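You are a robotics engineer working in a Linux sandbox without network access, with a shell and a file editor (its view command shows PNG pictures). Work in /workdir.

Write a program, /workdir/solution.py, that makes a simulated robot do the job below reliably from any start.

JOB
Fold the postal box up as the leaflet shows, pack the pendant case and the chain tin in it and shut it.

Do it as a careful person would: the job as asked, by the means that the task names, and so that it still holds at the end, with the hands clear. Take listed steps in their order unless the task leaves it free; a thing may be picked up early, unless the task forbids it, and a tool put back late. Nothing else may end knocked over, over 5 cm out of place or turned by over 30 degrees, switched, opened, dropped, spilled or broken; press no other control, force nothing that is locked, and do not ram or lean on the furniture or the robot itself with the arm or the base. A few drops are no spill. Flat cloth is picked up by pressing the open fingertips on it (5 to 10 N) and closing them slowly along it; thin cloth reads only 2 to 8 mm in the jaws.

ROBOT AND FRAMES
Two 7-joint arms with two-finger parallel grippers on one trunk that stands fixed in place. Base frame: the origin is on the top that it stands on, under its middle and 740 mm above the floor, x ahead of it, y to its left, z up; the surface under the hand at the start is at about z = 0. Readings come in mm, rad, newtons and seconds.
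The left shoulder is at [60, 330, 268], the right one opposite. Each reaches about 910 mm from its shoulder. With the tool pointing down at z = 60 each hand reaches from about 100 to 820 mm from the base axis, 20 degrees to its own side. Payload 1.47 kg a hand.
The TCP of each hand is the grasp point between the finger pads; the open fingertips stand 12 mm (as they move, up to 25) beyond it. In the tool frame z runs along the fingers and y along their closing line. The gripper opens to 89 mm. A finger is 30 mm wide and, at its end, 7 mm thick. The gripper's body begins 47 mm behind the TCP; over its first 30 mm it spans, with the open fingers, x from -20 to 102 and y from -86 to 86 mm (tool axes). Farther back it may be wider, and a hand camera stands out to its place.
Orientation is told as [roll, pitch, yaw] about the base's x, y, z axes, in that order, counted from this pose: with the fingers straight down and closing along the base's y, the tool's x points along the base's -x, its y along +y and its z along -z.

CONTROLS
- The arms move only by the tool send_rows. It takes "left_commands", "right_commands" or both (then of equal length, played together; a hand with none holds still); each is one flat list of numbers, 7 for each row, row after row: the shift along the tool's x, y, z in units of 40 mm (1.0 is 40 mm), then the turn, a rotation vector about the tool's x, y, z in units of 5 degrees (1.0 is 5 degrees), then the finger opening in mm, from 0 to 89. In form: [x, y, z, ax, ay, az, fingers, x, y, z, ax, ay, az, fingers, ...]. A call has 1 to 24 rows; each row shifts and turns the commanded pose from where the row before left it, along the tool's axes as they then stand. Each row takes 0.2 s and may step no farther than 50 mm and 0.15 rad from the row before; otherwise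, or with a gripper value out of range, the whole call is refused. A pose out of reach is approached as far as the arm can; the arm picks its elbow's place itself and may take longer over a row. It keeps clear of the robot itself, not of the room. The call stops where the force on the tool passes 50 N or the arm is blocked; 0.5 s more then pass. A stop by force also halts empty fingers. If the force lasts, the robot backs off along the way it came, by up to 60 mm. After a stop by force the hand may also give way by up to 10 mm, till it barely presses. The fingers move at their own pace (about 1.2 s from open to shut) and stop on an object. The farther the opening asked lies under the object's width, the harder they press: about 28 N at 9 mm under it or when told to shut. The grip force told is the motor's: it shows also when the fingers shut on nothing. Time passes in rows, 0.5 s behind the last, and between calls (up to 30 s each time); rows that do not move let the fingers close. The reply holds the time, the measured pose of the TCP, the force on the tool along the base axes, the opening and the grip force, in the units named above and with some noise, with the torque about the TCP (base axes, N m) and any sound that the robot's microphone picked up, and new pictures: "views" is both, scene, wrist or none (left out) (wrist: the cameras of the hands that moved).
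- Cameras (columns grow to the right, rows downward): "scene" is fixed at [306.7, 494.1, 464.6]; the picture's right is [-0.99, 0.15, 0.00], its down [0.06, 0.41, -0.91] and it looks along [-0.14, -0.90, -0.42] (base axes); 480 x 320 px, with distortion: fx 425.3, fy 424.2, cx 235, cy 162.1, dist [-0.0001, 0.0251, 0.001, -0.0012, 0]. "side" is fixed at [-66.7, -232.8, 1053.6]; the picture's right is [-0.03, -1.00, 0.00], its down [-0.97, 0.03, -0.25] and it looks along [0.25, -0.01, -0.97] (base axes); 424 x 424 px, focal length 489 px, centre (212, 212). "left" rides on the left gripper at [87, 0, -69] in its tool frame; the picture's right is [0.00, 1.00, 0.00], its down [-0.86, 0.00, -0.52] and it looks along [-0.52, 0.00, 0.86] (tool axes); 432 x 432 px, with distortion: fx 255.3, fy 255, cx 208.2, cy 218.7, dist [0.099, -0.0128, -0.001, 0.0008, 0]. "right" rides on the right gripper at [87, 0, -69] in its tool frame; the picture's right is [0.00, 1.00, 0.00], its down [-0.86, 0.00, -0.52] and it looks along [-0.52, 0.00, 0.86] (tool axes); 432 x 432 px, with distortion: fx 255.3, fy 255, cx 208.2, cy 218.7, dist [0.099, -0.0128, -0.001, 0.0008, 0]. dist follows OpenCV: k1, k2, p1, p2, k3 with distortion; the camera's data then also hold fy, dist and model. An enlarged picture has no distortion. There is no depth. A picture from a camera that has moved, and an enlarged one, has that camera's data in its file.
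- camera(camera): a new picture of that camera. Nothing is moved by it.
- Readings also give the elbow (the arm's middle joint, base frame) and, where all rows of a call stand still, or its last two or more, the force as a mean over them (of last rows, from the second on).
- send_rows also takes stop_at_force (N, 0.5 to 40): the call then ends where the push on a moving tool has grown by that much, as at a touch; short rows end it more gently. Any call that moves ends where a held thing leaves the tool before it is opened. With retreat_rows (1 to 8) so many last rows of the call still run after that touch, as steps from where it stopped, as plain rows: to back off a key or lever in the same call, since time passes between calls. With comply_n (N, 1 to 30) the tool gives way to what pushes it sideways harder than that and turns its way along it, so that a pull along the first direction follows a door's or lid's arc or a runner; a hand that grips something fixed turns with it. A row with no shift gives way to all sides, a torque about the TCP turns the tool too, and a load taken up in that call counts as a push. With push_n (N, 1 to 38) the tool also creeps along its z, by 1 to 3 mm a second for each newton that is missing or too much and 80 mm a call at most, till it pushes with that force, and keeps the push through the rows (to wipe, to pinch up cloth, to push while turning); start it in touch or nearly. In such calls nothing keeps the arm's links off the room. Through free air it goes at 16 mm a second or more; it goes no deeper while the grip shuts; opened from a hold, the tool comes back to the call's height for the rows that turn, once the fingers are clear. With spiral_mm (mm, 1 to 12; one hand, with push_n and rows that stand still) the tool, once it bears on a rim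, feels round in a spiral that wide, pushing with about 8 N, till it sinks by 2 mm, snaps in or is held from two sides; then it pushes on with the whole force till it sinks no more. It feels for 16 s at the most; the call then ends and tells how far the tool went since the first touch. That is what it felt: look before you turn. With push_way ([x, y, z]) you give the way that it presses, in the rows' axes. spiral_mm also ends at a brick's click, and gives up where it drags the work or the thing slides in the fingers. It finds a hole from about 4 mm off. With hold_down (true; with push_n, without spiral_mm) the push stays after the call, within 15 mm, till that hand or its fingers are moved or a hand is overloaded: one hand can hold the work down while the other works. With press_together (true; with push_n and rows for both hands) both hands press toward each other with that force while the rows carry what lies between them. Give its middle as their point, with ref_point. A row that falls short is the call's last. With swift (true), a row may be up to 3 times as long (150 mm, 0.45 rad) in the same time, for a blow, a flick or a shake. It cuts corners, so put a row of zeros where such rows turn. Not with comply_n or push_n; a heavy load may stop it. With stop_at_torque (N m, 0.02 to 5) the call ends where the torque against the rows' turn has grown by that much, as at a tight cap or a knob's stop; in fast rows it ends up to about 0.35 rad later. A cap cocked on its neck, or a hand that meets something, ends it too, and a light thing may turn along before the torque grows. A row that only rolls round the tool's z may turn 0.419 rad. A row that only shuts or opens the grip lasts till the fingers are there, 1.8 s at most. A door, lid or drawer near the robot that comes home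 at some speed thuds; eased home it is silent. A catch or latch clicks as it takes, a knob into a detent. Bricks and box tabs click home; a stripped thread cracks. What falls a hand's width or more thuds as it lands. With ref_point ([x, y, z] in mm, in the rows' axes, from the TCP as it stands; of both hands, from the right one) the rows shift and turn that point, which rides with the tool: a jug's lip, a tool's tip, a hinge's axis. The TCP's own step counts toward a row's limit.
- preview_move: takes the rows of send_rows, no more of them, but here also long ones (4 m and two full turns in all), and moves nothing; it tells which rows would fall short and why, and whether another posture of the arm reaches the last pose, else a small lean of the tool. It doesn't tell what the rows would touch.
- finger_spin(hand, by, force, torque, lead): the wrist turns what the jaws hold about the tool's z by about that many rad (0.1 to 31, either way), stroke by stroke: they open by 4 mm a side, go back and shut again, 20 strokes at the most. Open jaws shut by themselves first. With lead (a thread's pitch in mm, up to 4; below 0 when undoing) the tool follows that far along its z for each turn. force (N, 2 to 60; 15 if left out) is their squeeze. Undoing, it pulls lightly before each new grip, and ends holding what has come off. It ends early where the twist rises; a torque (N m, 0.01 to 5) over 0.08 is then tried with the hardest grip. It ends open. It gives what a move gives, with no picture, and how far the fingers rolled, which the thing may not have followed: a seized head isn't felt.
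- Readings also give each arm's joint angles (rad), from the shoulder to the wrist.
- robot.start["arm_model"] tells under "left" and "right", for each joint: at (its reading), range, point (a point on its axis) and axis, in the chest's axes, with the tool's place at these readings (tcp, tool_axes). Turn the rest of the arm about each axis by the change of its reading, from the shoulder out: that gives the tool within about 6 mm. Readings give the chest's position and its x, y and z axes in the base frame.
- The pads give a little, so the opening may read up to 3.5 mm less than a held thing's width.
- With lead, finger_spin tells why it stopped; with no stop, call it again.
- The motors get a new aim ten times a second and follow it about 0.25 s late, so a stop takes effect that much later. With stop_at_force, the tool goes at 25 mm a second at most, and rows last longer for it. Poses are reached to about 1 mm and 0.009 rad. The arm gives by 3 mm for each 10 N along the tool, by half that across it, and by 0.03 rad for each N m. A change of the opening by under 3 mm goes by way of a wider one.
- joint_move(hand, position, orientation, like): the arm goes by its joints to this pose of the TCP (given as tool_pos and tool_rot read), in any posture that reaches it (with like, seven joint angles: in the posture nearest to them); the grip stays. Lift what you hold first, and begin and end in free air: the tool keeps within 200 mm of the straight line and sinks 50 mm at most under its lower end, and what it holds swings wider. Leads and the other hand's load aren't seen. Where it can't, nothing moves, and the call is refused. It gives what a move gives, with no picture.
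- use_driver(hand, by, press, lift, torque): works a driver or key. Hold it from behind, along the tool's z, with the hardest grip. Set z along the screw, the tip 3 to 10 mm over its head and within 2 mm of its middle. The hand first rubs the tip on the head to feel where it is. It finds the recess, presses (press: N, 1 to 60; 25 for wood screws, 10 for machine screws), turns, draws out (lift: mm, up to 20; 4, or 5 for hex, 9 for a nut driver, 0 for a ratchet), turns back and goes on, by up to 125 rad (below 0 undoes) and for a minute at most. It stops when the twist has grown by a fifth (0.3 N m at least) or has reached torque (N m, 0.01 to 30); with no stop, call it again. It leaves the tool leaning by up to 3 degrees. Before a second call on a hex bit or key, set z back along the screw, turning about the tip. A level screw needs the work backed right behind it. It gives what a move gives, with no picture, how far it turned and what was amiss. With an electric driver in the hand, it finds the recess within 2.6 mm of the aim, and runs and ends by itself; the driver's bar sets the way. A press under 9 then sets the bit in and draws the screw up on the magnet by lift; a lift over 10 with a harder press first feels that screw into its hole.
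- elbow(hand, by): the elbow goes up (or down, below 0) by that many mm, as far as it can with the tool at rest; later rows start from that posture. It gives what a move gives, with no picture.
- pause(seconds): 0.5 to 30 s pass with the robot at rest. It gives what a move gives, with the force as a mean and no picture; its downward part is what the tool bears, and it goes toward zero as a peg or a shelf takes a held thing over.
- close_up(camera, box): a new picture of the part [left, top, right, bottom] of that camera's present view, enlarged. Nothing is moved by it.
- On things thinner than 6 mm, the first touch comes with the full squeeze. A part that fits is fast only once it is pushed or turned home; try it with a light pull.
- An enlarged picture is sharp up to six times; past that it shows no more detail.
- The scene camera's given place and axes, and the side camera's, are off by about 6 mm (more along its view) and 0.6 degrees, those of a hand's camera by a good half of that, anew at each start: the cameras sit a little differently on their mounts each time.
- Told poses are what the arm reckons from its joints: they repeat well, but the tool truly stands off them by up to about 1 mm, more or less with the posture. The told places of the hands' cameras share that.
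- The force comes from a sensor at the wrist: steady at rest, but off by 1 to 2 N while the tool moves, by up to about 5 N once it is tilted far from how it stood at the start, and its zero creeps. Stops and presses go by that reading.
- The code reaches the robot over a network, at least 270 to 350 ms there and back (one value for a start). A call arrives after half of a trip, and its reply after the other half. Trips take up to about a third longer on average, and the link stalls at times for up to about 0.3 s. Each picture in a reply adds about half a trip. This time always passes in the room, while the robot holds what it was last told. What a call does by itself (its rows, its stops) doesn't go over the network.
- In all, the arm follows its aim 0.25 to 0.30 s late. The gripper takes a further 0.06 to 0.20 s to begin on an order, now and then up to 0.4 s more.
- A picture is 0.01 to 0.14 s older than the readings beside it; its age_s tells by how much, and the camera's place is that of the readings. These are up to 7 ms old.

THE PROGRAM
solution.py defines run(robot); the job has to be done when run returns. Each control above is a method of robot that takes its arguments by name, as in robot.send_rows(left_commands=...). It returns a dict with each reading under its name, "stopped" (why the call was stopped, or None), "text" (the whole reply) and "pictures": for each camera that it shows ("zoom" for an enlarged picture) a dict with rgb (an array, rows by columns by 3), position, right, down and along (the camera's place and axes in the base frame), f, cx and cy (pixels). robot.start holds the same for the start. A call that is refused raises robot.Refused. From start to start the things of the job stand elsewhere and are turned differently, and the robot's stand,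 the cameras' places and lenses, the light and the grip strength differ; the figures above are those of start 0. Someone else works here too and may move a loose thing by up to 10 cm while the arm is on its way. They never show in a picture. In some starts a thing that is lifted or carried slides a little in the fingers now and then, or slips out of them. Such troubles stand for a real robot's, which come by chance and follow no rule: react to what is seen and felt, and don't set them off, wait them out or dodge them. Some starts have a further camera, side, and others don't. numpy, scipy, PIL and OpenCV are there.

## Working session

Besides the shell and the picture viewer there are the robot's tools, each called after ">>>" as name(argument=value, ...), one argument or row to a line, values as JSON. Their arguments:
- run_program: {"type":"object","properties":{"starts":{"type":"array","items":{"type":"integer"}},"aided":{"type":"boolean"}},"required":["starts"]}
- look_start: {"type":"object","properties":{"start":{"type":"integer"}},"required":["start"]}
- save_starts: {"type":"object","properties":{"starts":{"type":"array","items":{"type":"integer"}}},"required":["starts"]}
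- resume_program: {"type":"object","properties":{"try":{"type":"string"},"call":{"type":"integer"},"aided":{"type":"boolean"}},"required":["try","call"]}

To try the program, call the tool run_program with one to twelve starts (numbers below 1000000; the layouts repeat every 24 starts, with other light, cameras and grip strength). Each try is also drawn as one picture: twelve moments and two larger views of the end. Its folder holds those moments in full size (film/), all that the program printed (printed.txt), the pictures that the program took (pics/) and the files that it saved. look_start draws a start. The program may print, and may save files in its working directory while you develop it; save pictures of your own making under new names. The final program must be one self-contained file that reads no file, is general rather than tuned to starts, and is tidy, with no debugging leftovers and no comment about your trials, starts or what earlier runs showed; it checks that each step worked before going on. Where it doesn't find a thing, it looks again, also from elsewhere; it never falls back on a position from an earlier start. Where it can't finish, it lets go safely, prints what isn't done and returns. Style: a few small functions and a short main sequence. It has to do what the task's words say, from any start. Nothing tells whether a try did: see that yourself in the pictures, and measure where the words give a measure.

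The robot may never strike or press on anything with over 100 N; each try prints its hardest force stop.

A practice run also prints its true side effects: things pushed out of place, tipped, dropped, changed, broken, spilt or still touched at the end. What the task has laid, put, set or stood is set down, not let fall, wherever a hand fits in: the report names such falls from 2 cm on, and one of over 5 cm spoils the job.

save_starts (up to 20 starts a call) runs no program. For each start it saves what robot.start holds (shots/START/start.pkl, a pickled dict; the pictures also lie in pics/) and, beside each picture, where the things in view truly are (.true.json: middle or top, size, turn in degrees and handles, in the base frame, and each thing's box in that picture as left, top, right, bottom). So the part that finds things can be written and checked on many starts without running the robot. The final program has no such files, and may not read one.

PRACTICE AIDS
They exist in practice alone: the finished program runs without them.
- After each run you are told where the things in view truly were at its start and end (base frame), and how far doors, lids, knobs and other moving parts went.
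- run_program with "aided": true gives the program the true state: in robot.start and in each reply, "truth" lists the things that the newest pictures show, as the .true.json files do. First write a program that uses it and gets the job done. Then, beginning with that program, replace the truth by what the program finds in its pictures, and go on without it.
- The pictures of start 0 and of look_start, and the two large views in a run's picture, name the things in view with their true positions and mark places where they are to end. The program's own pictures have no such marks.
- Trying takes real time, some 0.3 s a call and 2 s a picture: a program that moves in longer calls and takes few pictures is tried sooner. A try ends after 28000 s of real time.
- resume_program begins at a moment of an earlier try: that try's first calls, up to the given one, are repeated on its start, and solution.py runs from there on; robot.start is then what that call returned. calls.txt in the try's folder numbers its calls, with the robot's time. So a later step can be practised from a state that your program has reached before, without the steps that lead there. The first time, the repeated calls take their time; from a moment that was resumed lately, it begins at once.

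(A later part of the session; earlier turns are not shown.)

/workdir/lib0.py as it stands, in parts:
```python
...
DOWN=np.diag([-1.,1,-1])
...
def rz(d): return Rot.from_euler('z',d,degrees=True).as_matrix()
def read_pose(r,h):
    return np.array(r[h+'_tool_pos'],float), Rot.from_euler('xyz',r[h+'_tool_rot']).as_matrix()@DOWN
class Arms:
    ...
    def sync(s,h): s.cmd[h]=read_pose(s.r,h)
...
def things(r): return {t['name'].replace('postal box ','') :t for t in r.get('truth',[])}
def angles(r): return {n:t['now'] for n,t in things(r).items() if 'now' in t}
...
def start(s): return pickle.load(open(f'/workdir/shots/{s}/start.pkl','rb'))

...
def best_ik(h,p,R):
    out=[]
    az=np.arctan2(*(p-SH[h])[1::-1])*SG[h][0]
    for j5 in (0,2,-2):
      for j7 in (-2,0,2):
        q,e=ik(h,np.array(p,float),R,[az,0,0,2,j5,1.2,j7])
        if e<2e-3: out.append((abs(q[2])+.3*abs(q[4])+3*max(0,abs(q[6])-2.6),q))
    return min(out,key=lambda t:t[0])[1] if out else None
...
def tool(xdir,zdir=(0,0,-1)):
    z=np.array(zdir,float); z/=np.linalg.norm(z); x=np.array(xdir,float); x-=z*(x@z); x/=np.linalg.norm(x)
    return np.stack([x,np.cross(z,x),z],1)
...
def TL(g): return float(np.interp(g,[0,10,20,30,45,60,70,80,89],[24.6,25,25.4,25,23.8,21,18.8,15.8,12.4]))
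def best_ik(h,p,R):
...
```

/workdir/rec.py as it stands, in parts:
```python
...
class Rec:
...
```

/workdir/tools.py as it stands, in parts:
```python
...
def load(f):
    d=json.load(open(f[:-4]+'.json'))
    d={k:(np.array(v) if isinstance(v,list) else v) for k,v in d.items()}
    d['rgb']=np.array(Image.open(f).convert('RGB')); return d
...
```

View /workdir/v/s.png

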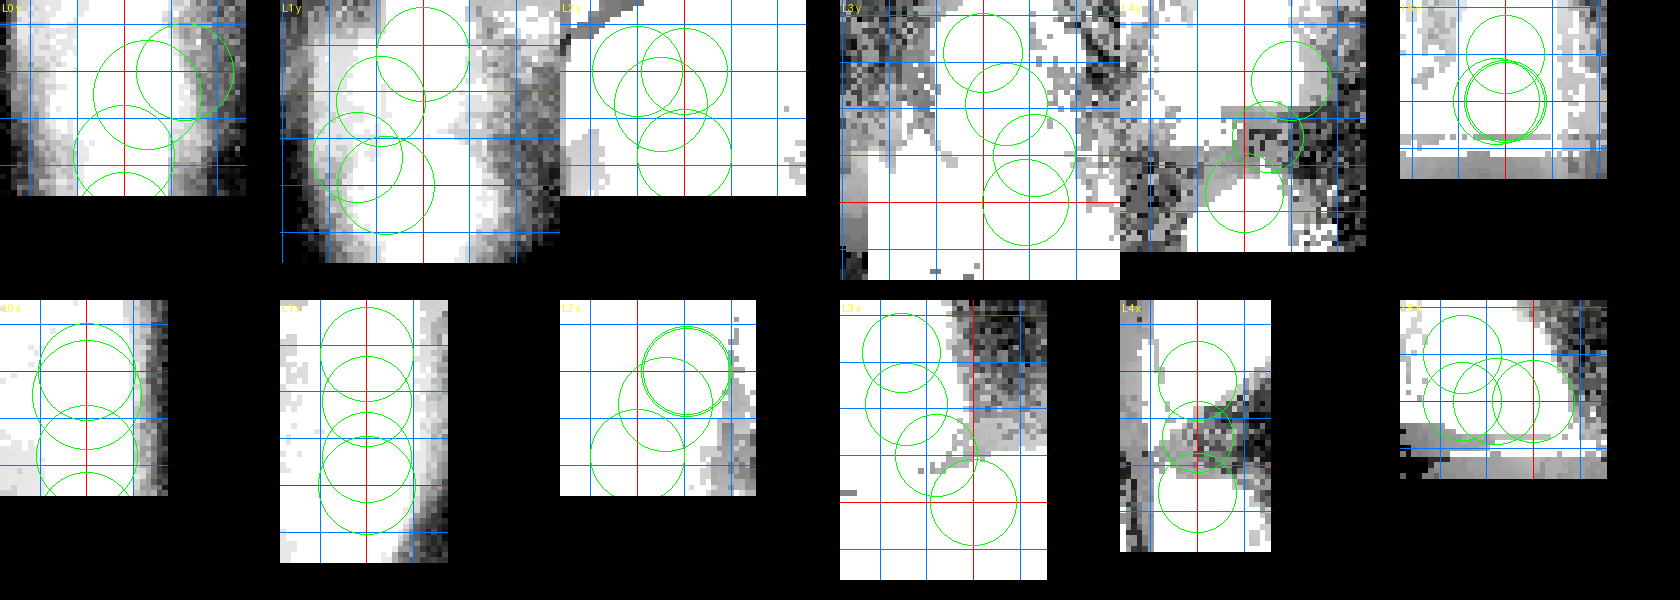

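```bash
cd /workdir; ls; cat lib0.py; cat rec.py; cat tools.py; cat sph.py
```

```text
__pycache__
carve.pkl
carve.py
carve2.py
g.py
geo.py
lib0.py
ortho.py
ov.py
pics
rec.py
runs
shots
solution.py
sph.py
start0
tools.py
v
import numpy as np, pickle, os, cv2
from scipy.spatial.transform import Rotation as Rot
np.set_printoptions(precision=1,suppress=True,linewidth=160)
DOWN=np.diag([-1.,1,-1])
def rx(d): return Rot.from_euler('x',d,degrees=True).as_matrix()
def ry(d): return Rot.from_euler('y',d,degrees=True).as_matrix()
def rz(d): return Rot.from_euler('z',d,degrees=True).as_matrix()
def read_pose(r,h):
    return np.array(r[h+'_tool_pos'],float), Rot.from_euler('xyz',r[h+'_tool_rot']).as_matrix()@DOWN
class Arms:
    def __init__(s,robot):
        s.robot=robot; s.r=robot.start; s.cmd={}; s.grip={}
        for h in ('left','right'):
            s.cmd[h]=read_pose(s.r,h); s.grip[h]=min(89,max(0,s.r[h+'_opening']))
    def sync(s,h): s.cmd[h]=read_pose(s.r,h)
    def rows(s,h,way,step=40,turn=0.13):
        p,R=s.cmd[h]; g=s.grip[h]; out=[]
        for w in way:
            p1=np.array(w[0],float) if w[0] is not None else p; R1=w[1] if len(w)>1 and w[1] is not None else R; g1=w[2] if len(w)>2 else g
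            rv=Rot.from_matrix(R.T@R1).as_rotvec()
            n=max(1,int(np.ceil(max(np.linalg.norm(p1-p)/step,np.linalg.norm(rv)/turn))))
            for i in range(n):
                Ri=R@Rot.from_rotvec(rv*i/n).as_matrix()
                out.append(list(Ri.T@(p1-p)/n/40)+list(np.degrees(rv/n)/5)+[g1])
            p,R,g=p1,R1,g1
        return out,(p,R),g
    def go(s,step=40,turn=0.13,views='none',left=None,right=None,log=True,**kw):
        ways={h:w for h,w in (('left',left),('right',right)) if w}
        rows={}
        for h,w in ways.items():
            rows[h],s.cmd[h],s.grip[h]=s.rows(h,w,step,turn)
        n=max(map(len,rows.values()))
        for h in rows: rows[h]+= [[0]*6+[s.grip[h]]]*(n-len(rows[h]))
        for i in range(0,n,24):
            a={h+'_commands':[float(x) for r in rows[h][i:i+24] for x in r] for h in rows}
            s.r=s.robot.send_rows(views=views if i+24>=n else 'none',**a,**kw)
            if s.r['stopped']: break
        for h in ways:
            p,R=read_pose(s.r,h)
            if log: print(f"#{s.robot._n} t{s.r['t']:.0f} {h[0]} p{p} e{p-s.cmd[h][0]} a{np.degrees(Rot.from_matrix(R@s.cmd[h][1].T).as_rotvec())} F{np.array(s.r[h+'_force'])} g{s.r[h+'_opening']}",s.r['stopped'] or '', s.r.get('sound') or '')
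            if s.r['stopped']: s.sync(h)
        return s.r
    def jm(s,h,p,R,like=None):
        kw={} if like is None else {'like':[float(x) for x in like]}
        s.r=s.robot.joint_move(hand=h,position=[float(x) for x in p],orientation=[float(x) for x in Rot.from_matrix(R@DOWN.T).as_euler('xyz')],**kw)
        s.cmd[h]=(np.array(p,float),R)
        print('jm',h,np.array(s.r[h+'_tool_pos']),np.degrees(s.r[h+'_joint angles']),s.r['stopped'] or '')
def things(r): return {t['name'].replace('postal box ','') :t for t in r.get('truth',[])}
def angles(r): return {n:t['now'] for n,t in things(r).items() if 'now' in t}
def project(pic,P):
    P=np.atleast_2d(P)-pic['position']
    c=np.stack([P@pic['right'],P@pic['down'],P@pic['along']],-1)
    x,y=c[...,0]/c[...,2],c[...,1]/c[...,2]
    if 'dist' in pic:
        k1,k2,p1,p2,k3=pic['dist']; r2=x*x+y*y; k=1+k1*r2+k2*r2**2+k3*r2**3
        x,y=x*k+2*p1*x*y+p2*(r2+2*x*x), y*k+p1*(r2+2*y*y)+2*p2*x*y
    return np.stack([pic['f']*x+pic['cx'],pic.get('fy',pic['f'])*y+pic['cy']],-1)
def zoom(robot,cam,pic,P,rad):
    c=project(pic,P)[0]; d=np.linalg.norm(np.array(P)-pic['position']); w=pic['f']*rad/d
    H,W=pic['rgb'].shape[:2]; h=w*H/W
    w=min(w,W/2);h=min(h,H/2)
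    c=np.clip(c,[w,h],[W-w,H-h])
    return robot.close_up(camera=cam,box=[int(c[0]-w),int(c[1]-h),int(c[0]+w),int(c[1]+h)])
def ray(pic,uv):
    uv=np.atleast_2d(np.array(uv,float))
    K=np.array([[pic['f'],0,pic['cx']],[0,pic.get('fy',pic['f']),pic['cy']],[0,0,1]])
    n=cv2.undistortPoints(uv[:,None],K,np.array(pic.get('dist',np.zeros(5)),float))[:,0]
    return n[:,:1]*pic['right']+n[:,1:]*pic['down']+pic['along']
def onplane(pic,uv,val=0,ax=2):
    d=ray(pic,uv); return pic['position']+d*((val-pic['position'][ax])/d[:,ax])[:,None]
def start(s): return pickle.load(open(f'/workdir/shots/{s}/start.pkl','rb'))

PTS=np.array([[0,0,0],[0,0,0],[0,0,293],[52.5,0,293],[-25,0,635.5],[-25,0,635.5],[-101,0,732.5],[-101,0,882.5]])
SH={'left':np.array([60,330,268.]),'right':np.array([60,-330,268.])}
SG={'left':np.array([-1,1,-1,1,-1,1,-1]),'right':np.ones(7)}
LO=np.array([-3.054,-2.024,-3.054,-.052,-3.054,-1.658,-3.054]); HI=np.array([3.054,2.059,3.054,3.159,3.054,3.106,3.054])
def fk(h,q):
    R=np.eye(3); p=SH[h].copy(); fr=[]
    for i in range(7):
        a=q[i]*SG[h][i]; c,s=np.cos(a),np.sin(a)
        R=R@(np.array([[c,-s,0],[s,c,0],[0,0,1]]) if i%2==0 else np.array([[c,0,s],[0,1,0],[-s,0,c]]))
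        fr.append((p,R)); p=p+R@(PTS[i+1]-PTS[i])
    return p,R@np.diag([-1.,-1,1]),fr
def jac(h,p,fr):
    J=np.zeros((6,7))
    for i,(o,R) in enumerate(fr):
        a=R[:,2 if i%2==0 else 1]*SG[h][i]; J[:3,i]=np.cross(a,p-o)/300; J[3:,i]=a
    return J
def ik(h,p,R,q,pref=True,n=80):
    q=np.array(q,float)
    for k in range(n):
        p1,R1,fr=fk(h,q); e=np.r_[(p-p1)/300,Rot.from_matrix(R@R1.T).as_rotvec()]
        J=jac(h,p1,fr); Ji=J.T@np.linalg.inv(J@J.T+1e-4*np.eye(6)); dq=Ji@e
        if pref and k<n-10: dq+=(np.eye(7)-Ji@J)@(-.3*q*[0,0,1,0,.3,0,0])
        q=np.clip(q+dq/max(1,np.abs(dq).max()/.3),LO+.05,HI-.05)
    return q,np.linalg.norm(e)
def best_ik(h,p,R):
    out=[]
    az=np.arctan2(*(p-SH[h])[1::-1])*SG[h][0]
    for j5 in (0,2,-2):
      for j7 in (-2,0,2):
        q,e=ik(h,np.array(p,float),R,[az,0,0,2,j5,1.2,j7])
        if e<2e-3: out.append((abs(q[2])+.3*abs(q[4])+3*max(0,abs(q[6])-2.6),q))
    return min(out,key=lambda t:t[0])[1] if out else None
def jgo(A,h,p,R):
    A.jm(h,p,R,best_ik(h,np.array(p,float),R))
def tool(xdir,zdir=(0,0,-1)):
    z=np.array(zdir,float); z/=np.linalg.norm(z); x=np.array(xdir,float); x-=z*(x@z); x/=np.linalg.norm(x)
    return np.stack([x,np.cross(z,x),z],1)
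def peek(robot,cam='scene',names=None,box=None):
    r=robot.camera(camera=cam) if box is None else robot.close_up(camera=cam,box=box)
    b=things(r).get('postal box',{})
    print('   ',b.get('centre'),b.get('yaw'),b.get('tilt'),{k:v for k,v in angles(r).items() if abs(v)>.4})
    return r
def TL(g): return float(np.interp(g,[0,10,20,30,45,60,70,80,89],[24.6,25,25.4,25,23.8,21,18.8,15.8,12.4]))
def best_ik(h,p,R):
    out=[]
    az=np.arctan2(*(p-SH[h])[1::-1])*SG[h][0]
    for j3 in (0,.8,-.8):
      for j7 in (-2,0,2):
        q,e=ik(h,np.array(p,float),R,[az,0,j3,2,0,1.2,j7])
        if e<2e-3: out.append((abs(q[2])+.3*abs(q[4])+3*max(0,abs(q[6])-2.6)+3*(q[5]<0),q))
    return min(out,key=lambda t:t[0])[1] if out else None
"""dev only: records a try's replies, and replays them so a resumed try rebuilds the program's state"""
import pickle,glob,os,sys,io,contextlib,numpy as np
def _read(f):
    out=[]
    with open(f,'rb') as fh:
        while True:
            try: out.append(pickle.load(fh))
            except EOFError: return out
class Rec:
    def __init__(s,robot):
        s._r=robot; s.Refused=robot.Refused; s.start=robot.start; s._old=[]; s._n=0
        s._f=open('rec.pkl','wb'); s._ix=open('rec.ix','w'); s._out=sys.stdout
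        if robot.start.get('t',1)!=0:
            key=s._key(robot.start)
            for d in sorted(glob.glob('/workdir/runs/*'),key=os.path.getmtime,reverse=True):
                if not os.path.exists(d+'/rec.ix') or os.path.samefile(d,'.'): continue
                ks=open(d+'/rec.ix').read().split()
                if key in ks:
                    old=_read(d+'/rec.pkl')[:ks.index(key)+1]; s.start=old[0][2]; s._old=old[1:]; break
            else: raise RuntimeError('no record')
            sys.stdout=io.StringIO()
        s._save('start',{},s.start)
    def _key(s,r):
        import hashlib
        return hashlib.md5(r['text'].encode()).hexdigest()[:12] if isinstance(r,dict) else 'x'
    def _save(s,name,kw,r):
        pickle.dump((name,kw,r),s._f); s._f.flush(); s._ix.write(s._key(r)+'\n'); s._ix.flush()
    def __getattr__(s,name):
        def call(**kw):
            s._n+=1
            if s._old:
                n,k,r=s._old.pop(0)
                if n!=name: sys.stdout=s._out; raise RuntimeError(f'replay differs at {s._n}: {n} vs {name}')
                if not s._old: sys.stdout=s._out; print('resumed at',s._n)
            else:
                try: r=getattr(s._r,name)(**kw)
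                except s._r.Refused as e: r=str(e)
            s._save(name,kw,r)
            if isinstance(r,str): raise s.Refused(r)
            return r
        return call
import json,glob,numpy as np,cv2,sys,os
from PIL import Image, ImageDraw
def load(f):
    d=json.load(open(f[:-4]+'.json'))
    d={k:(np.array(v) if isinstance(v,list) else v) for k,v in d.items()}
    d['rgb']=np.array(Image.open(f).convert('RGB')); return d
def last(k=0): return sorted(glob.glob('/workdir/runs/*'),key=lambda s:int(os.path.basename(s).split('_')[0]))[-1-k]
def sheet(files,out,cols=4,w=480):
    ims=[]
    for f in files:
        im=Image.open(f).convert('RGB'); im=im.resize((w,int(im.height*w/im.width)),Image.LANCZOS)
        ImageDraw.Draw(im).text((3,3),os.path.basename(f),fill=(255,255,0)); ims.append(im)
    rows=[ims[i:i+cols] for i in range(0,len(ims),cols)]
    H=[max(i.height for i in r) for r in rows]
    S=Image.new('RGB',(w*min(cols,len(ims)),sum(H))); y=0
    for r,h in zip(rows,H):
        for j,im in enumerate(r): S.paste(im,(j*w,y))
        y+=h
    S.save(out)
if __name__=='__main__':
    pat=sys.argv[1] if len(sys.argv)>1 else '*'
    fs=[f for f in sorted(glob.glob(last()+'/pics/'+pat+'.png')) if not os.path.basename(f).startswith('000')]
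    sheet(fs,'/workdir/v/s.png',int(sys.argv[2]) if len(sys.argv)>2 else 4,int(sys.argv[3]) if len(sys.argv)>3 else 400)
import numpy as np
# link, x,y,z, r  (right-arm zero posture, relative to the link's joint point)
BALLS=np.array([
 (0,0,0,-230,52),(0,0,0,-160,52),(0,0,0,-90,54),(0,0,25,-25,58),(0,0,65,0,52),
 (1,0,-40,0,52),(1,0,-70,30,48),(1,0,-45,90,48),(1,0,0,140,50),
 (2,0,0,-90,50),(2,30,-25,-35,50),(2,52,-50,0,48),(2,52,0,0,46),
 (3,0,45,0,46),(3,-40,55,50,44),(3,-72,25,105,44),(3,-77,0,160,42),
 (4,0,0,-130,42),(4,0,25,-70,38),(4,0,50,-10,42),
 (5,0,0,0,44),(5,-40,-10,0,46),(5,-76,0,0,42),(5,-76,0,50,42)],float)
```

View /workdir/start0/pics/000_scene.png

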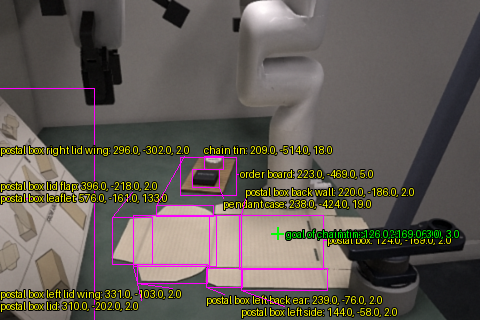

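```bash
cd /workdir; ls shots/11 shots/11/pics; cat shots/11/pics/*scene.true.json | head -c 2500; echo; cat geo.py | head -60; cat solution.py
```

```text
shots/11:
pics
start.pkl

shots/11/pics:
000_left.json
000_left.png
000_left.true.json
000_right.json
000_right.png
000_right.true.json
000_scene.json
000_scene.png
000_scene.true.json
000_side.json
000_side.png
000_side.true.json
{"time_s": 0.0, "things": [{"name": "postal box", "centre": [231.0, 139.0, 2.0], "size": [173.0, 143.0, 3.0], "yaw": -20.0, "tilt": 0, "foot_top_z": [0.0, 3.0], "box": [206, 195, 294, 227]}, {"name": "pendant case", "centre": [220.0, -180.0, 19.0], "size": [54.0, 54.0, 19.0], "yaw": -89.0, "tilt": 0, "foot_top_z": [9.0, 28.0], "box": [215, 152, 237, 165]}, {"name": "postal box inside", "top": [232.0, 141.0, 3.0], "size": [146.0, 106.0], "yaw": -20.0}, {"name": "chain tin", "centre": [126.0, -181.0, 18.0], "size": [49.0, 49.0, 18.0], "yaw": -89.0, "tilt": 0, "foot_top_z": [9.0, 27.0], "box": [249, 151, 265, 161]}, {"name": "postal box right lid wing", "centre": [393.0, 285.0, 2.0], "handles": [[412.0, 291.0, 2.0]], "moves": "turns", "axis": [-0.34, -0.94, 0.0], "pivot": [373.0, 289.0, 2.0], "now": 0.0, "shut_open": [90.0, 0.0], "box": [166, 236, 203, 272]}, {"name": "postal box right back ear", "centre": [370.0, 192.0, 2.0], "handles": [[373.0, 214.0, 2.0]], "moves": "turns", "axis": [0.94, -0.34, 0.0], "pivot": [361.0, 165.0, 2.0], "now": 0.0, "shut_open": [90.0, 0.0], "box": [179, 220, 206, 236]}, {"name": "postal box leaflet", "centre": [571.0, 47.0, 133.0], "size": [420.0, 193.0, 265.0], "yaw": -95.0, "tilt": 0, "foot_top_z": [0.0, 265.0], "box": [5, 75, 142, 264]}, {"name": "postal box lid", "centre": [296.0, 317.0, 2.0], "moves": "turns", "axis": [0.94, -0.34, 0.0], "pivot": [274.0, 254.0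, 2.0], "now": 0.0, "shut_open": [90.0, 0.0], "box": [187, 234, 294, 282]}, {"name": "postal box back wall", "centre": [265.0, 231.0, 2.0], "moves": "turns", "axis": [0.94, -0.34, 0.0], "pivot": [256.0, 207.0, 2.0], "now": -0.0, "shut_open": [90.0, 0.0], "box": [201, 222, 294, 240]}, {"name": "postal box right side", "centre": [337.0, 101.0, 2.0], "moves": "turns", "axis": [-0.34, -0.94, 0.0], "pivot": [313.0, 110.0, 2.0], "now": -0.0, "shut_open": [90.0, 0.0], "box": [182, 194, 218, 222]}, {"name": "postal box lid flap", "centre": [326.0, 399.0, 2.0], "handles": [[331.0, 412.0, 2.0]], "moves": "turns", "axis": [0.94, -0.34, 0.0], "pivot": [319.0, 379.0, 2.0], "now": 0.0, "shut_open": [90.0, 0.0], "box": [192, 274, 290, 299]}, {"name": "postal box right front ear", "centre": [303.0, 9.0, 2.0], "handles": [[291.0, -11.0, 2.0]], "moves": "turns", "axis": [-0.94, 0.34, 0.0], "pivot": [314.0, 37.0, 2.0], "now": -0.0, "shut_open": [90.0, 0.0], "box": [197, 185, 220, 195]}, {"name": "postal box left lid wing", "centre": [202.0, 355.0, 2.0], "handles": [[192.0, 371.0, 2.0]],
import json,pickle,numpy as np,collections
acc=collections.defaultdict(list)
for s in range(24):
    th={}
    for c in ['scene','left','right','side']:
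        d=json.load(open(f'shots/{s}/pics/000_{c}.true.json'))
        for t in d['things']: th[t['name']]=t
    b=th['postal box']
    # better yaw from far part
    far=th.get('postal box lid flap') or th.get('postal box lid')
    c=np.array(b['centre'][:2])
    if far is None: continue
    d=np.array(far['centre'][:2])-c
    a=np.arctan2(d[1],d[0])-np.pi/2
    R=np.array([[np.cos(a),-np.sin(a)],[np.sin(a),np.cos(a)]])
    for n,t in th.items():
        if n.startswith('postal box') and 'leaflet' not in n:
            f=lambda p:(np.array(p[:2])-c)@R
            row=list(f(t.get('centre',t.get('top'))))
            if 'pivot' in t: row+=list(f(t['pivot']))+list(np.array(t['axis'][:2])@R)+list(t['shut_open'])
            if 'handles' in t: row+=list(f(t['handles'][0]))
            acc[n].append(row)
np.set_printoptions(precision=1,suppress=True,linewidth=150)
for n,v in sorted(acc.items()):
    L=max(map(len,v)); v=[r for r in v if len(r)==L]
    print(n,len(v),np.mean(v,0),np.std(v,0).max().round(1))
import sys,os
sys.path.insert(0,'/workdir')
from lib0 import *
from rec import Rec
def run(robot):
    robot=Rec(robot)
    A=Arms(robot)
    def st():
        r=robot.camera(camera='right'); t=things(r); b=t['postal box']
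        return np.array([*b['centre'][:2],0]),b['yaw']
    c,yaw=st(); B=rz(yaw)
    A.go(left=[([300,520,280],None,0)],right=[([350,-50,250],None,89)],log=False)
    R=tool([.8,.6,0]); P=c+B@[0,40,0]
    jgo(A,'right',P+[0,0,100],R)
    for g,d in ((89,6),(89,12),(0,4),(0,8)):
        z=TL(g)+3
        A.go(right=[(P+[0,0,z+10],R,g)]+[(None,)]*5,log=False)
        A.go(right=[(P+[0,0,z-d],)],step=3,log=False)
        c0,y0=st()
        A.go(right=[(P+[40,0,z-d],)],step=5,log=False); F=A.r['right_force']
        c1,y1=st()
        A.go(right=[(P+[40,0,z-d],rz(20)@R)],turn=.04,log=False)
        c2,y2=st()
        A.go(right=[(P+[40,0,z-d],R)],turn=.04,log=False)
        A.go(right=[(P+[0,0,z-d],)],step=20,log=False)
        c3,y3=st()
        print(g,d,F,c1-c0,y1-y0,'turn',y2-y1,'back',c3-c1)
        A.go(right=[(P+[0,0,z+30],)],log=False)
```

```bash
cd /workdir; cat > lay.py <<'E'
import json,numpy as np,cv2,glob
def truth(s):
    th={}
    for f in glob.glob(f'/workdir/shots/{s}/pics/*.true.json'):
        for t in json.load(open(f))['things']: th[t['name']]=t
    return th
HALF=[(0,-179),(81.5,-179),(84,-130),(88,-123),(88,-71.6),(89.8,-71.6),(89.8,-127),(126,-127),(136,-107),(138,-68),(138,68),(136,107),(126,127),(89.8,127),(89.8,71.6),(86.5,71.6),(86.5,122.6),(82,128),(98,135),(112,152),(125,174),(125,231),(82,247.5),(77.5,255.7),(65.5,298.5)]
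OUT=np.array(HALF+[(-u,v) for u,v in HALF[::-1]])
def R2(d): a=np.radians(d); return np.array([[np.cos(a),-np.sin(a)],[np.sin(a),np.cos(a)]])
def rect(c,yaw,a,b): return np.array([[-a,-b],[a,-b],[a,b],[-a,b]])/2@R2(yaw).T+c[:2]
def draw(s,extra=(),k=.2):
    im=np.full((int(950*k),int(1500*k),3),255,np.uint8)
    px=lambda P:np.round(np.stack([(750-np.array(P)[...,1])*k,(750-np.array(P)[...,0])*k],-1)).astype(np.int32)
    th=truth(s); b=th['postal box']
    cv2.fillPoly(im,[px(OUT@R2(b['yaw']).T+b['centre'][:2])],(150,200,230))
    for n,col in (('postal box leaflet',(200,120,60)),('order board',(40,80,140))):
        if n in th: t=th[n]; cv2.fillPoly(im,[px(rect(np.array(t['centre']),t['yaw'],*t['size'][:2]))],col)
    for c,r in (((0,0),52),((60,330),63),((60,-330),63)):
        cv2.circle(im,tuple(px(c)),int(r*k),(90,90,90),-1)
    for c in ((60,330),(60,-330)): cv2.circle(im,tuple(px(c)),int(215*k),(190,190,190),1)
    for (x,y,yaw),col in extra: cv2.polylines(im,[px(OUT@R2(yaw).T+[x,y])],True,col,1)
    cv2.putText(im,str(s),(3,14),0,.5,(0,0,0)); cv2.rectangle(im,(0,0),im.shape[1::-1],(0,0,0))
    return im
if __name__=='__main__':
    ims=[draw(s) for s in range(24)]
    cv2.imwrite('v/s.png',np.vstack([np.hstack(ims[i:i+4]) for i in range(0,24,4)]))
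E
python3 lay.py
```

```text
(no output)
```

View /workdir/v/s.png

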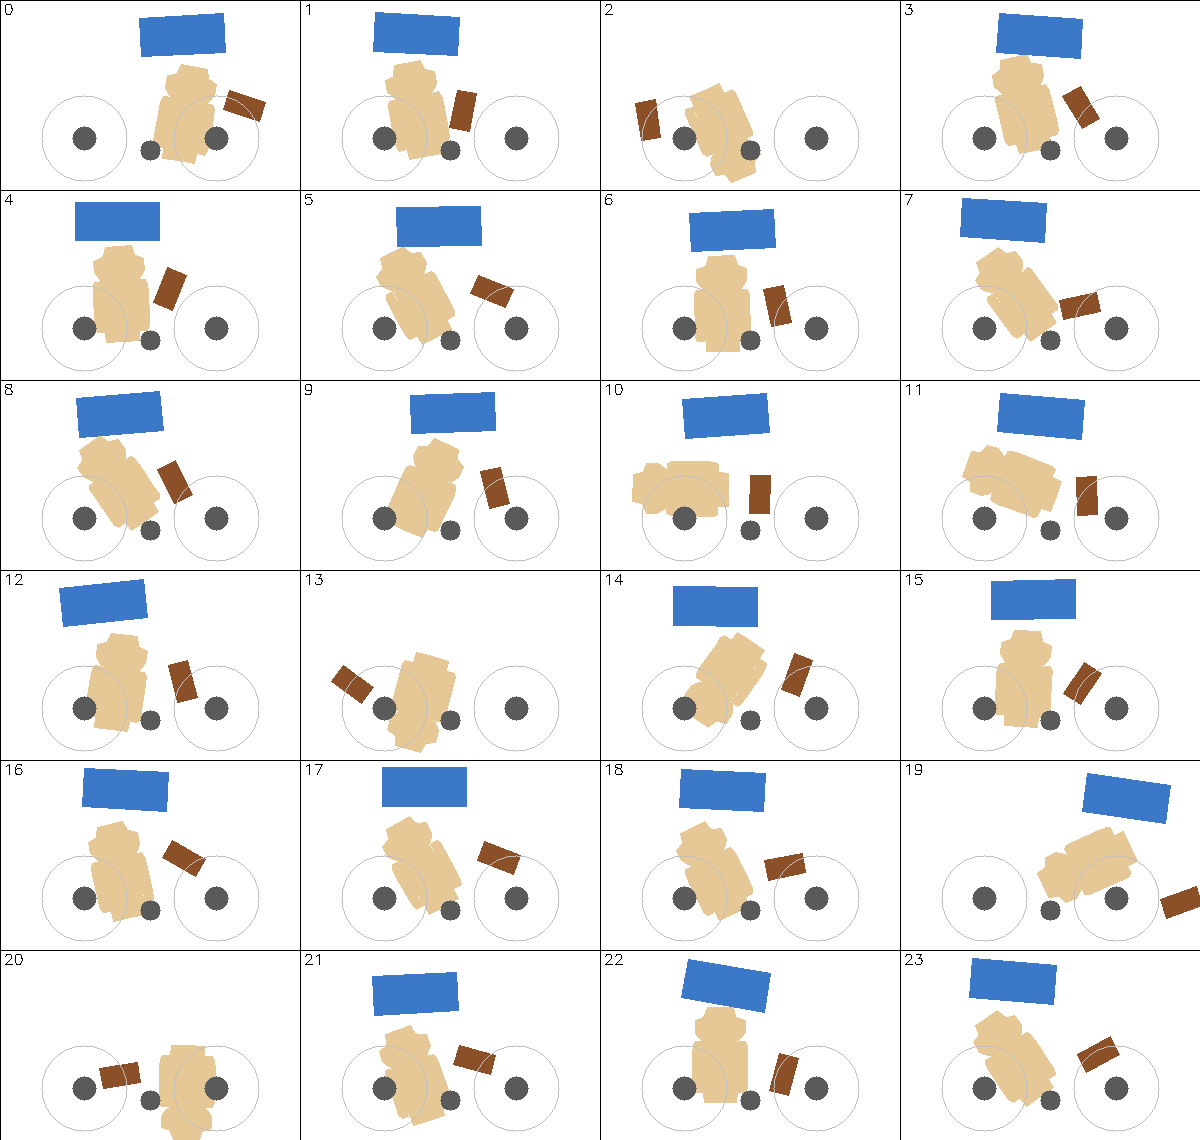

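```bash
cd /workdir
cat > pl.py <<'E'
"""prototype helpers (aided)"""
from lib0 import *
from rec import Rec
def hbox(g):
    t=TL(g); h=g/2
    B=[(-15.5,15.5,h,h+6,t-10,t),(-15.5,15.5,h,h+13,t-40,t-10),(-15.5,15.5,h,h+27,t-55,t-40),(-20,20,0,max(53,h+42),-50,t-55)]
    B+=[(a,b,-d,-c,e,f) for a,b,c,d,e,f in B]
    B+=[(-38,38,-53,53,-150,-47),(-58,-38,-25,25,-120,-80),(38,112,-25,25,-100,-62)]
    return np.array(B,float).reshape(-1,3,2)
def hpts(g):
    out=[]
    for b in hbox(g):
        ax=[np.linspace(l,h,int((h-l)/14)+2) for l,h in b]; out.append(np.stack(np.meshgrid(*ax),-1).reshape(-1,3))
    return np.vstack(out)
def dist(pose,P):
    p,R,g=pose; L=(P-p)@R; B=hbox(g)
    return np.linalg.norm(np.maximum(0,np.maximum(B[None,:,:,0]-L[:,None],L[:,None]-B[None,:,:,1])),axis=-1).min()
def gap(a,b): return dist(a,hpts(b[2])@b[1].T+b[0])
def dirv(a): return np.array([np.cos(np.radians(a)),np.sin(np.radians(a)),0])
def ori(x,lean=0,to=0): return Rot.from_rotvec(np.radians(lean)*dirv(to+90)).as_matrix()@tool(dirv(x))
class Job:
    def __init__(s,robot,cam='side'):
        s.robot=Rec(robot); s.A=Arms(s.robot); s.cam=cam
    def look(s,cam=None,box=None,tag=''):
        r=s.robot.camera(camera=cam or s.cam) if box is None else s.robot.close_up(camera=cam or s.cam,box=box)
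        t=things(r); s.t=t
        if 'postal box' in t:
            b=t['postal box']; s.c=np.array([*b['centre'][:2],0]); s.yaw=b['yaw']
            K={'postal box':(0,0),'left side':(-86.5,0),'right side':(86.5,0),'back wall':(0,71.6),'front wall':(0,-71.6)}
            if abs(t.get('back wall',{}).get('now',9))<3:
                K['lid']=(0,122.6)
                if abs(t.get('lid',{}).get('now',9))<3: K['lid flap']=(0,255.7)
            a=np.array([K[n] for n in K if n in t]); w=np.array([t[n].get('pivot',t[n].get('centre'))[:2] for n in K if n in t])
            if len(a)>2:
                a0,w0=a-a.mean(0),w-w.mean(0); y=np.arctan2((a0[:,0]*w0[:,1]-a0[:,1]*w0[:,0]).sum(),(a0*w0).sum())
                s.yaw=np.degrees(y); s.c=np.r_[w.mean(0)-rz(s.yaw)[:2,:2]@a.mean(0),0]
            sh=lambda k:''.join(w[0] for w in k.split()) if k not in('lid','lid flap') else k[-4:]
            print(f'  [{s.robot._n}]',tag,s.c[:2],round(s.yaw,1),'tilt',b['tilt'],' '.join(f'{sh(k)}={v:.0f}' for k,v in sorted(angles(r).items()) if abs(v)>.6))
        return r
    def P(s,tip,R,g=0,F=None):
        B=rz(s.yaw); R=B@R; p=s.c+B@np.array(tip,float)-R[:,2]*TL(g)
        if F is not None: p=p+R@((R.T@(B@np.array(F,float)))/[1.5,1.5,3.4])
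        return (p,R,g)
    def go(s,h,way,log=False,**kw):
        r=s.A.go(**{h:way},log=False,**kw)
        if log or r['stopped'] or r.get('sound'):
            B=rz(s.yaw); o=[]
            for k in ('left','right'):
                p,R=read_pose(r,k); g=r[k+'_opening']
                if k==h or np.linalg.norm(r[k+'_force'])>4: o.append(f"{k[0]} tip{B.T@(p+R[:,2]*TL(g)-s.c)} F{B.T@r[k+'_force']} g{g}")
            print(f"#{s.robot._n} t{r['t']:.0f}",*o,r['stopped'] or '',r.get('sound') or '')
        return r
    def over(s,h,pose,z=110):
        """by joints to above a pose"""
        p,R,g=pose; q=best_ik(h,np.r_[p[:2],z+25],R)
        p0,R0=s.A.cmd[h]
        if p0[2]<z+20 or s.A.grip[h]!=g:
            s.go(h,[(np.r_[p0[:2],max(p0[2],z+25)],R0)]+([(None,None,g)] if s.A.grip[h]!=g else []))
        s.A.r=s.robot.joint_move(hand=h,position=[float(x) for x in np.r_[p[:2],z+25]],orientation=[float(x) for x in Rot.from_matrix(R@DOWN.T).as_euler('xyz')],like=[float(x) for x in q])
        s.A.cmd[h]=(np.r_[p[:2],z+25],R)
        if s.A.r['stopped']: print('jm',s.A.r['stopped']); s.A.sync(h)
    def park(s,h):
        y=1 if h=='left' else -1
        s.over(h,(np.array([300,400*y,0]),tool([1,0,0]),s.A.grip[h]),z=200)
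    def hold(s,h,uv,R,N=25):
        low=max(abs(R[2,0])*15,abs(R[2,1])*3.5)
        s.over(h,s.P([*uv,0],R)); s.go(h,[s.P([*uv,3+low+6],R)])
        s.go(h,[s.P([*uv,3+low],R),s.P([*uv,3+low],R,F=[0,0,-N])],step=4,log=True)
        s.held=(h,uv,R,low)
    def unhold(s,up=100):
        h,uv,R,low=s.held
        s.go(h,[s.P([*uv,3+low+1],R),s.P([*uv,3+low+12],R),s.P([*uv,up],R)])
    def foldpath(s,hinge,out,w,x,pre=10,top=175):
        o=dirv(out); R=ori(out+x); H=np.r_[hinge,0]
        at=lambda r,z:s.P(H+o*(r+15.5)+[0,0,z],R)
        r=w-pre
        a=[at(w+8,12),at(w+8,-.7),at(r,-.7)]
        b=[at(r*np.cos(t),-.7+r*np.sin(t)) for t in np.radians(np.arange(5,41,5))]
        rr=min(36,w-12)
        c=[at(0,26)]+[at(rr*np.cos(t)-1.5*np.sin(t),1.5+rr*np.sin(t)-1.5*np.cos(t)) for t in np.radians([135,150,165,top])]
        return a,b,c,at
E
cat > solution.py <<'E'
import sys
sys.path.insert(0,'/workdir')
from pl import *
def run(robot):
    J=Job(robot,'scene'); A=J.A
    print(list(J.robot.start['pictures']))
    J.park('left'); J.park('right'); J.look()
    # drag
    R=ori(0); J.hold('left',(0,30),R,8)
    p,R,g=J.P([0,30,3],R,F=[0,0,-8]); J.go('left',[(p+[60,230,0],R,g)],step=10,log=True)
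    J.go('left',[(p+[60,230,100],R,g)]); J.look()
    J.hold('left',(15,45),ori(90,20,90))
    a,b,c,at=J.foldpath((86.5,-35),0,51.5,0)
    print('gap',min(gap(w,(*A.cmd['left'],0)) for w in a+b+c))
    J.over('right',a[0]); J.go('right',a[:1]); J.go('right',a[1:],step=5,log=True)
    J.go('right',b,log=True); J.look()
    J.go('right',c[:2],step=8,log=True); J.look()
    for w in c[2:]:
        J.go('right',[w],step=4,log=True); J.look()
    J.go('right',[at(-36,3)],step=4,log=True); J.look()
    J.go('right',[at(-25,35),at(10,62),at(10,100)],step=10); J.look()
    J.robot.pause(seconds=10); J.look()
    J.unhold()
E
python3 -c "
from pl import *
print(list(start(19)['pictures']))
for s in (19,): 
  import lay; t=lay.truth(s); print(t['postal box leaflet'])
"
```

```text
['scene', 'right', 'left', 'side']
{'name': 'postal box leaflet', 'centre': [561.0, -379.0, 133.0], 'size': [420.0, 193.0, 265.0], 'yaw': -98.0, 'tilt': 0, 'foot_top_z': [0.0, 265.0], 'box': [-24, 158, 125, 416]}
```

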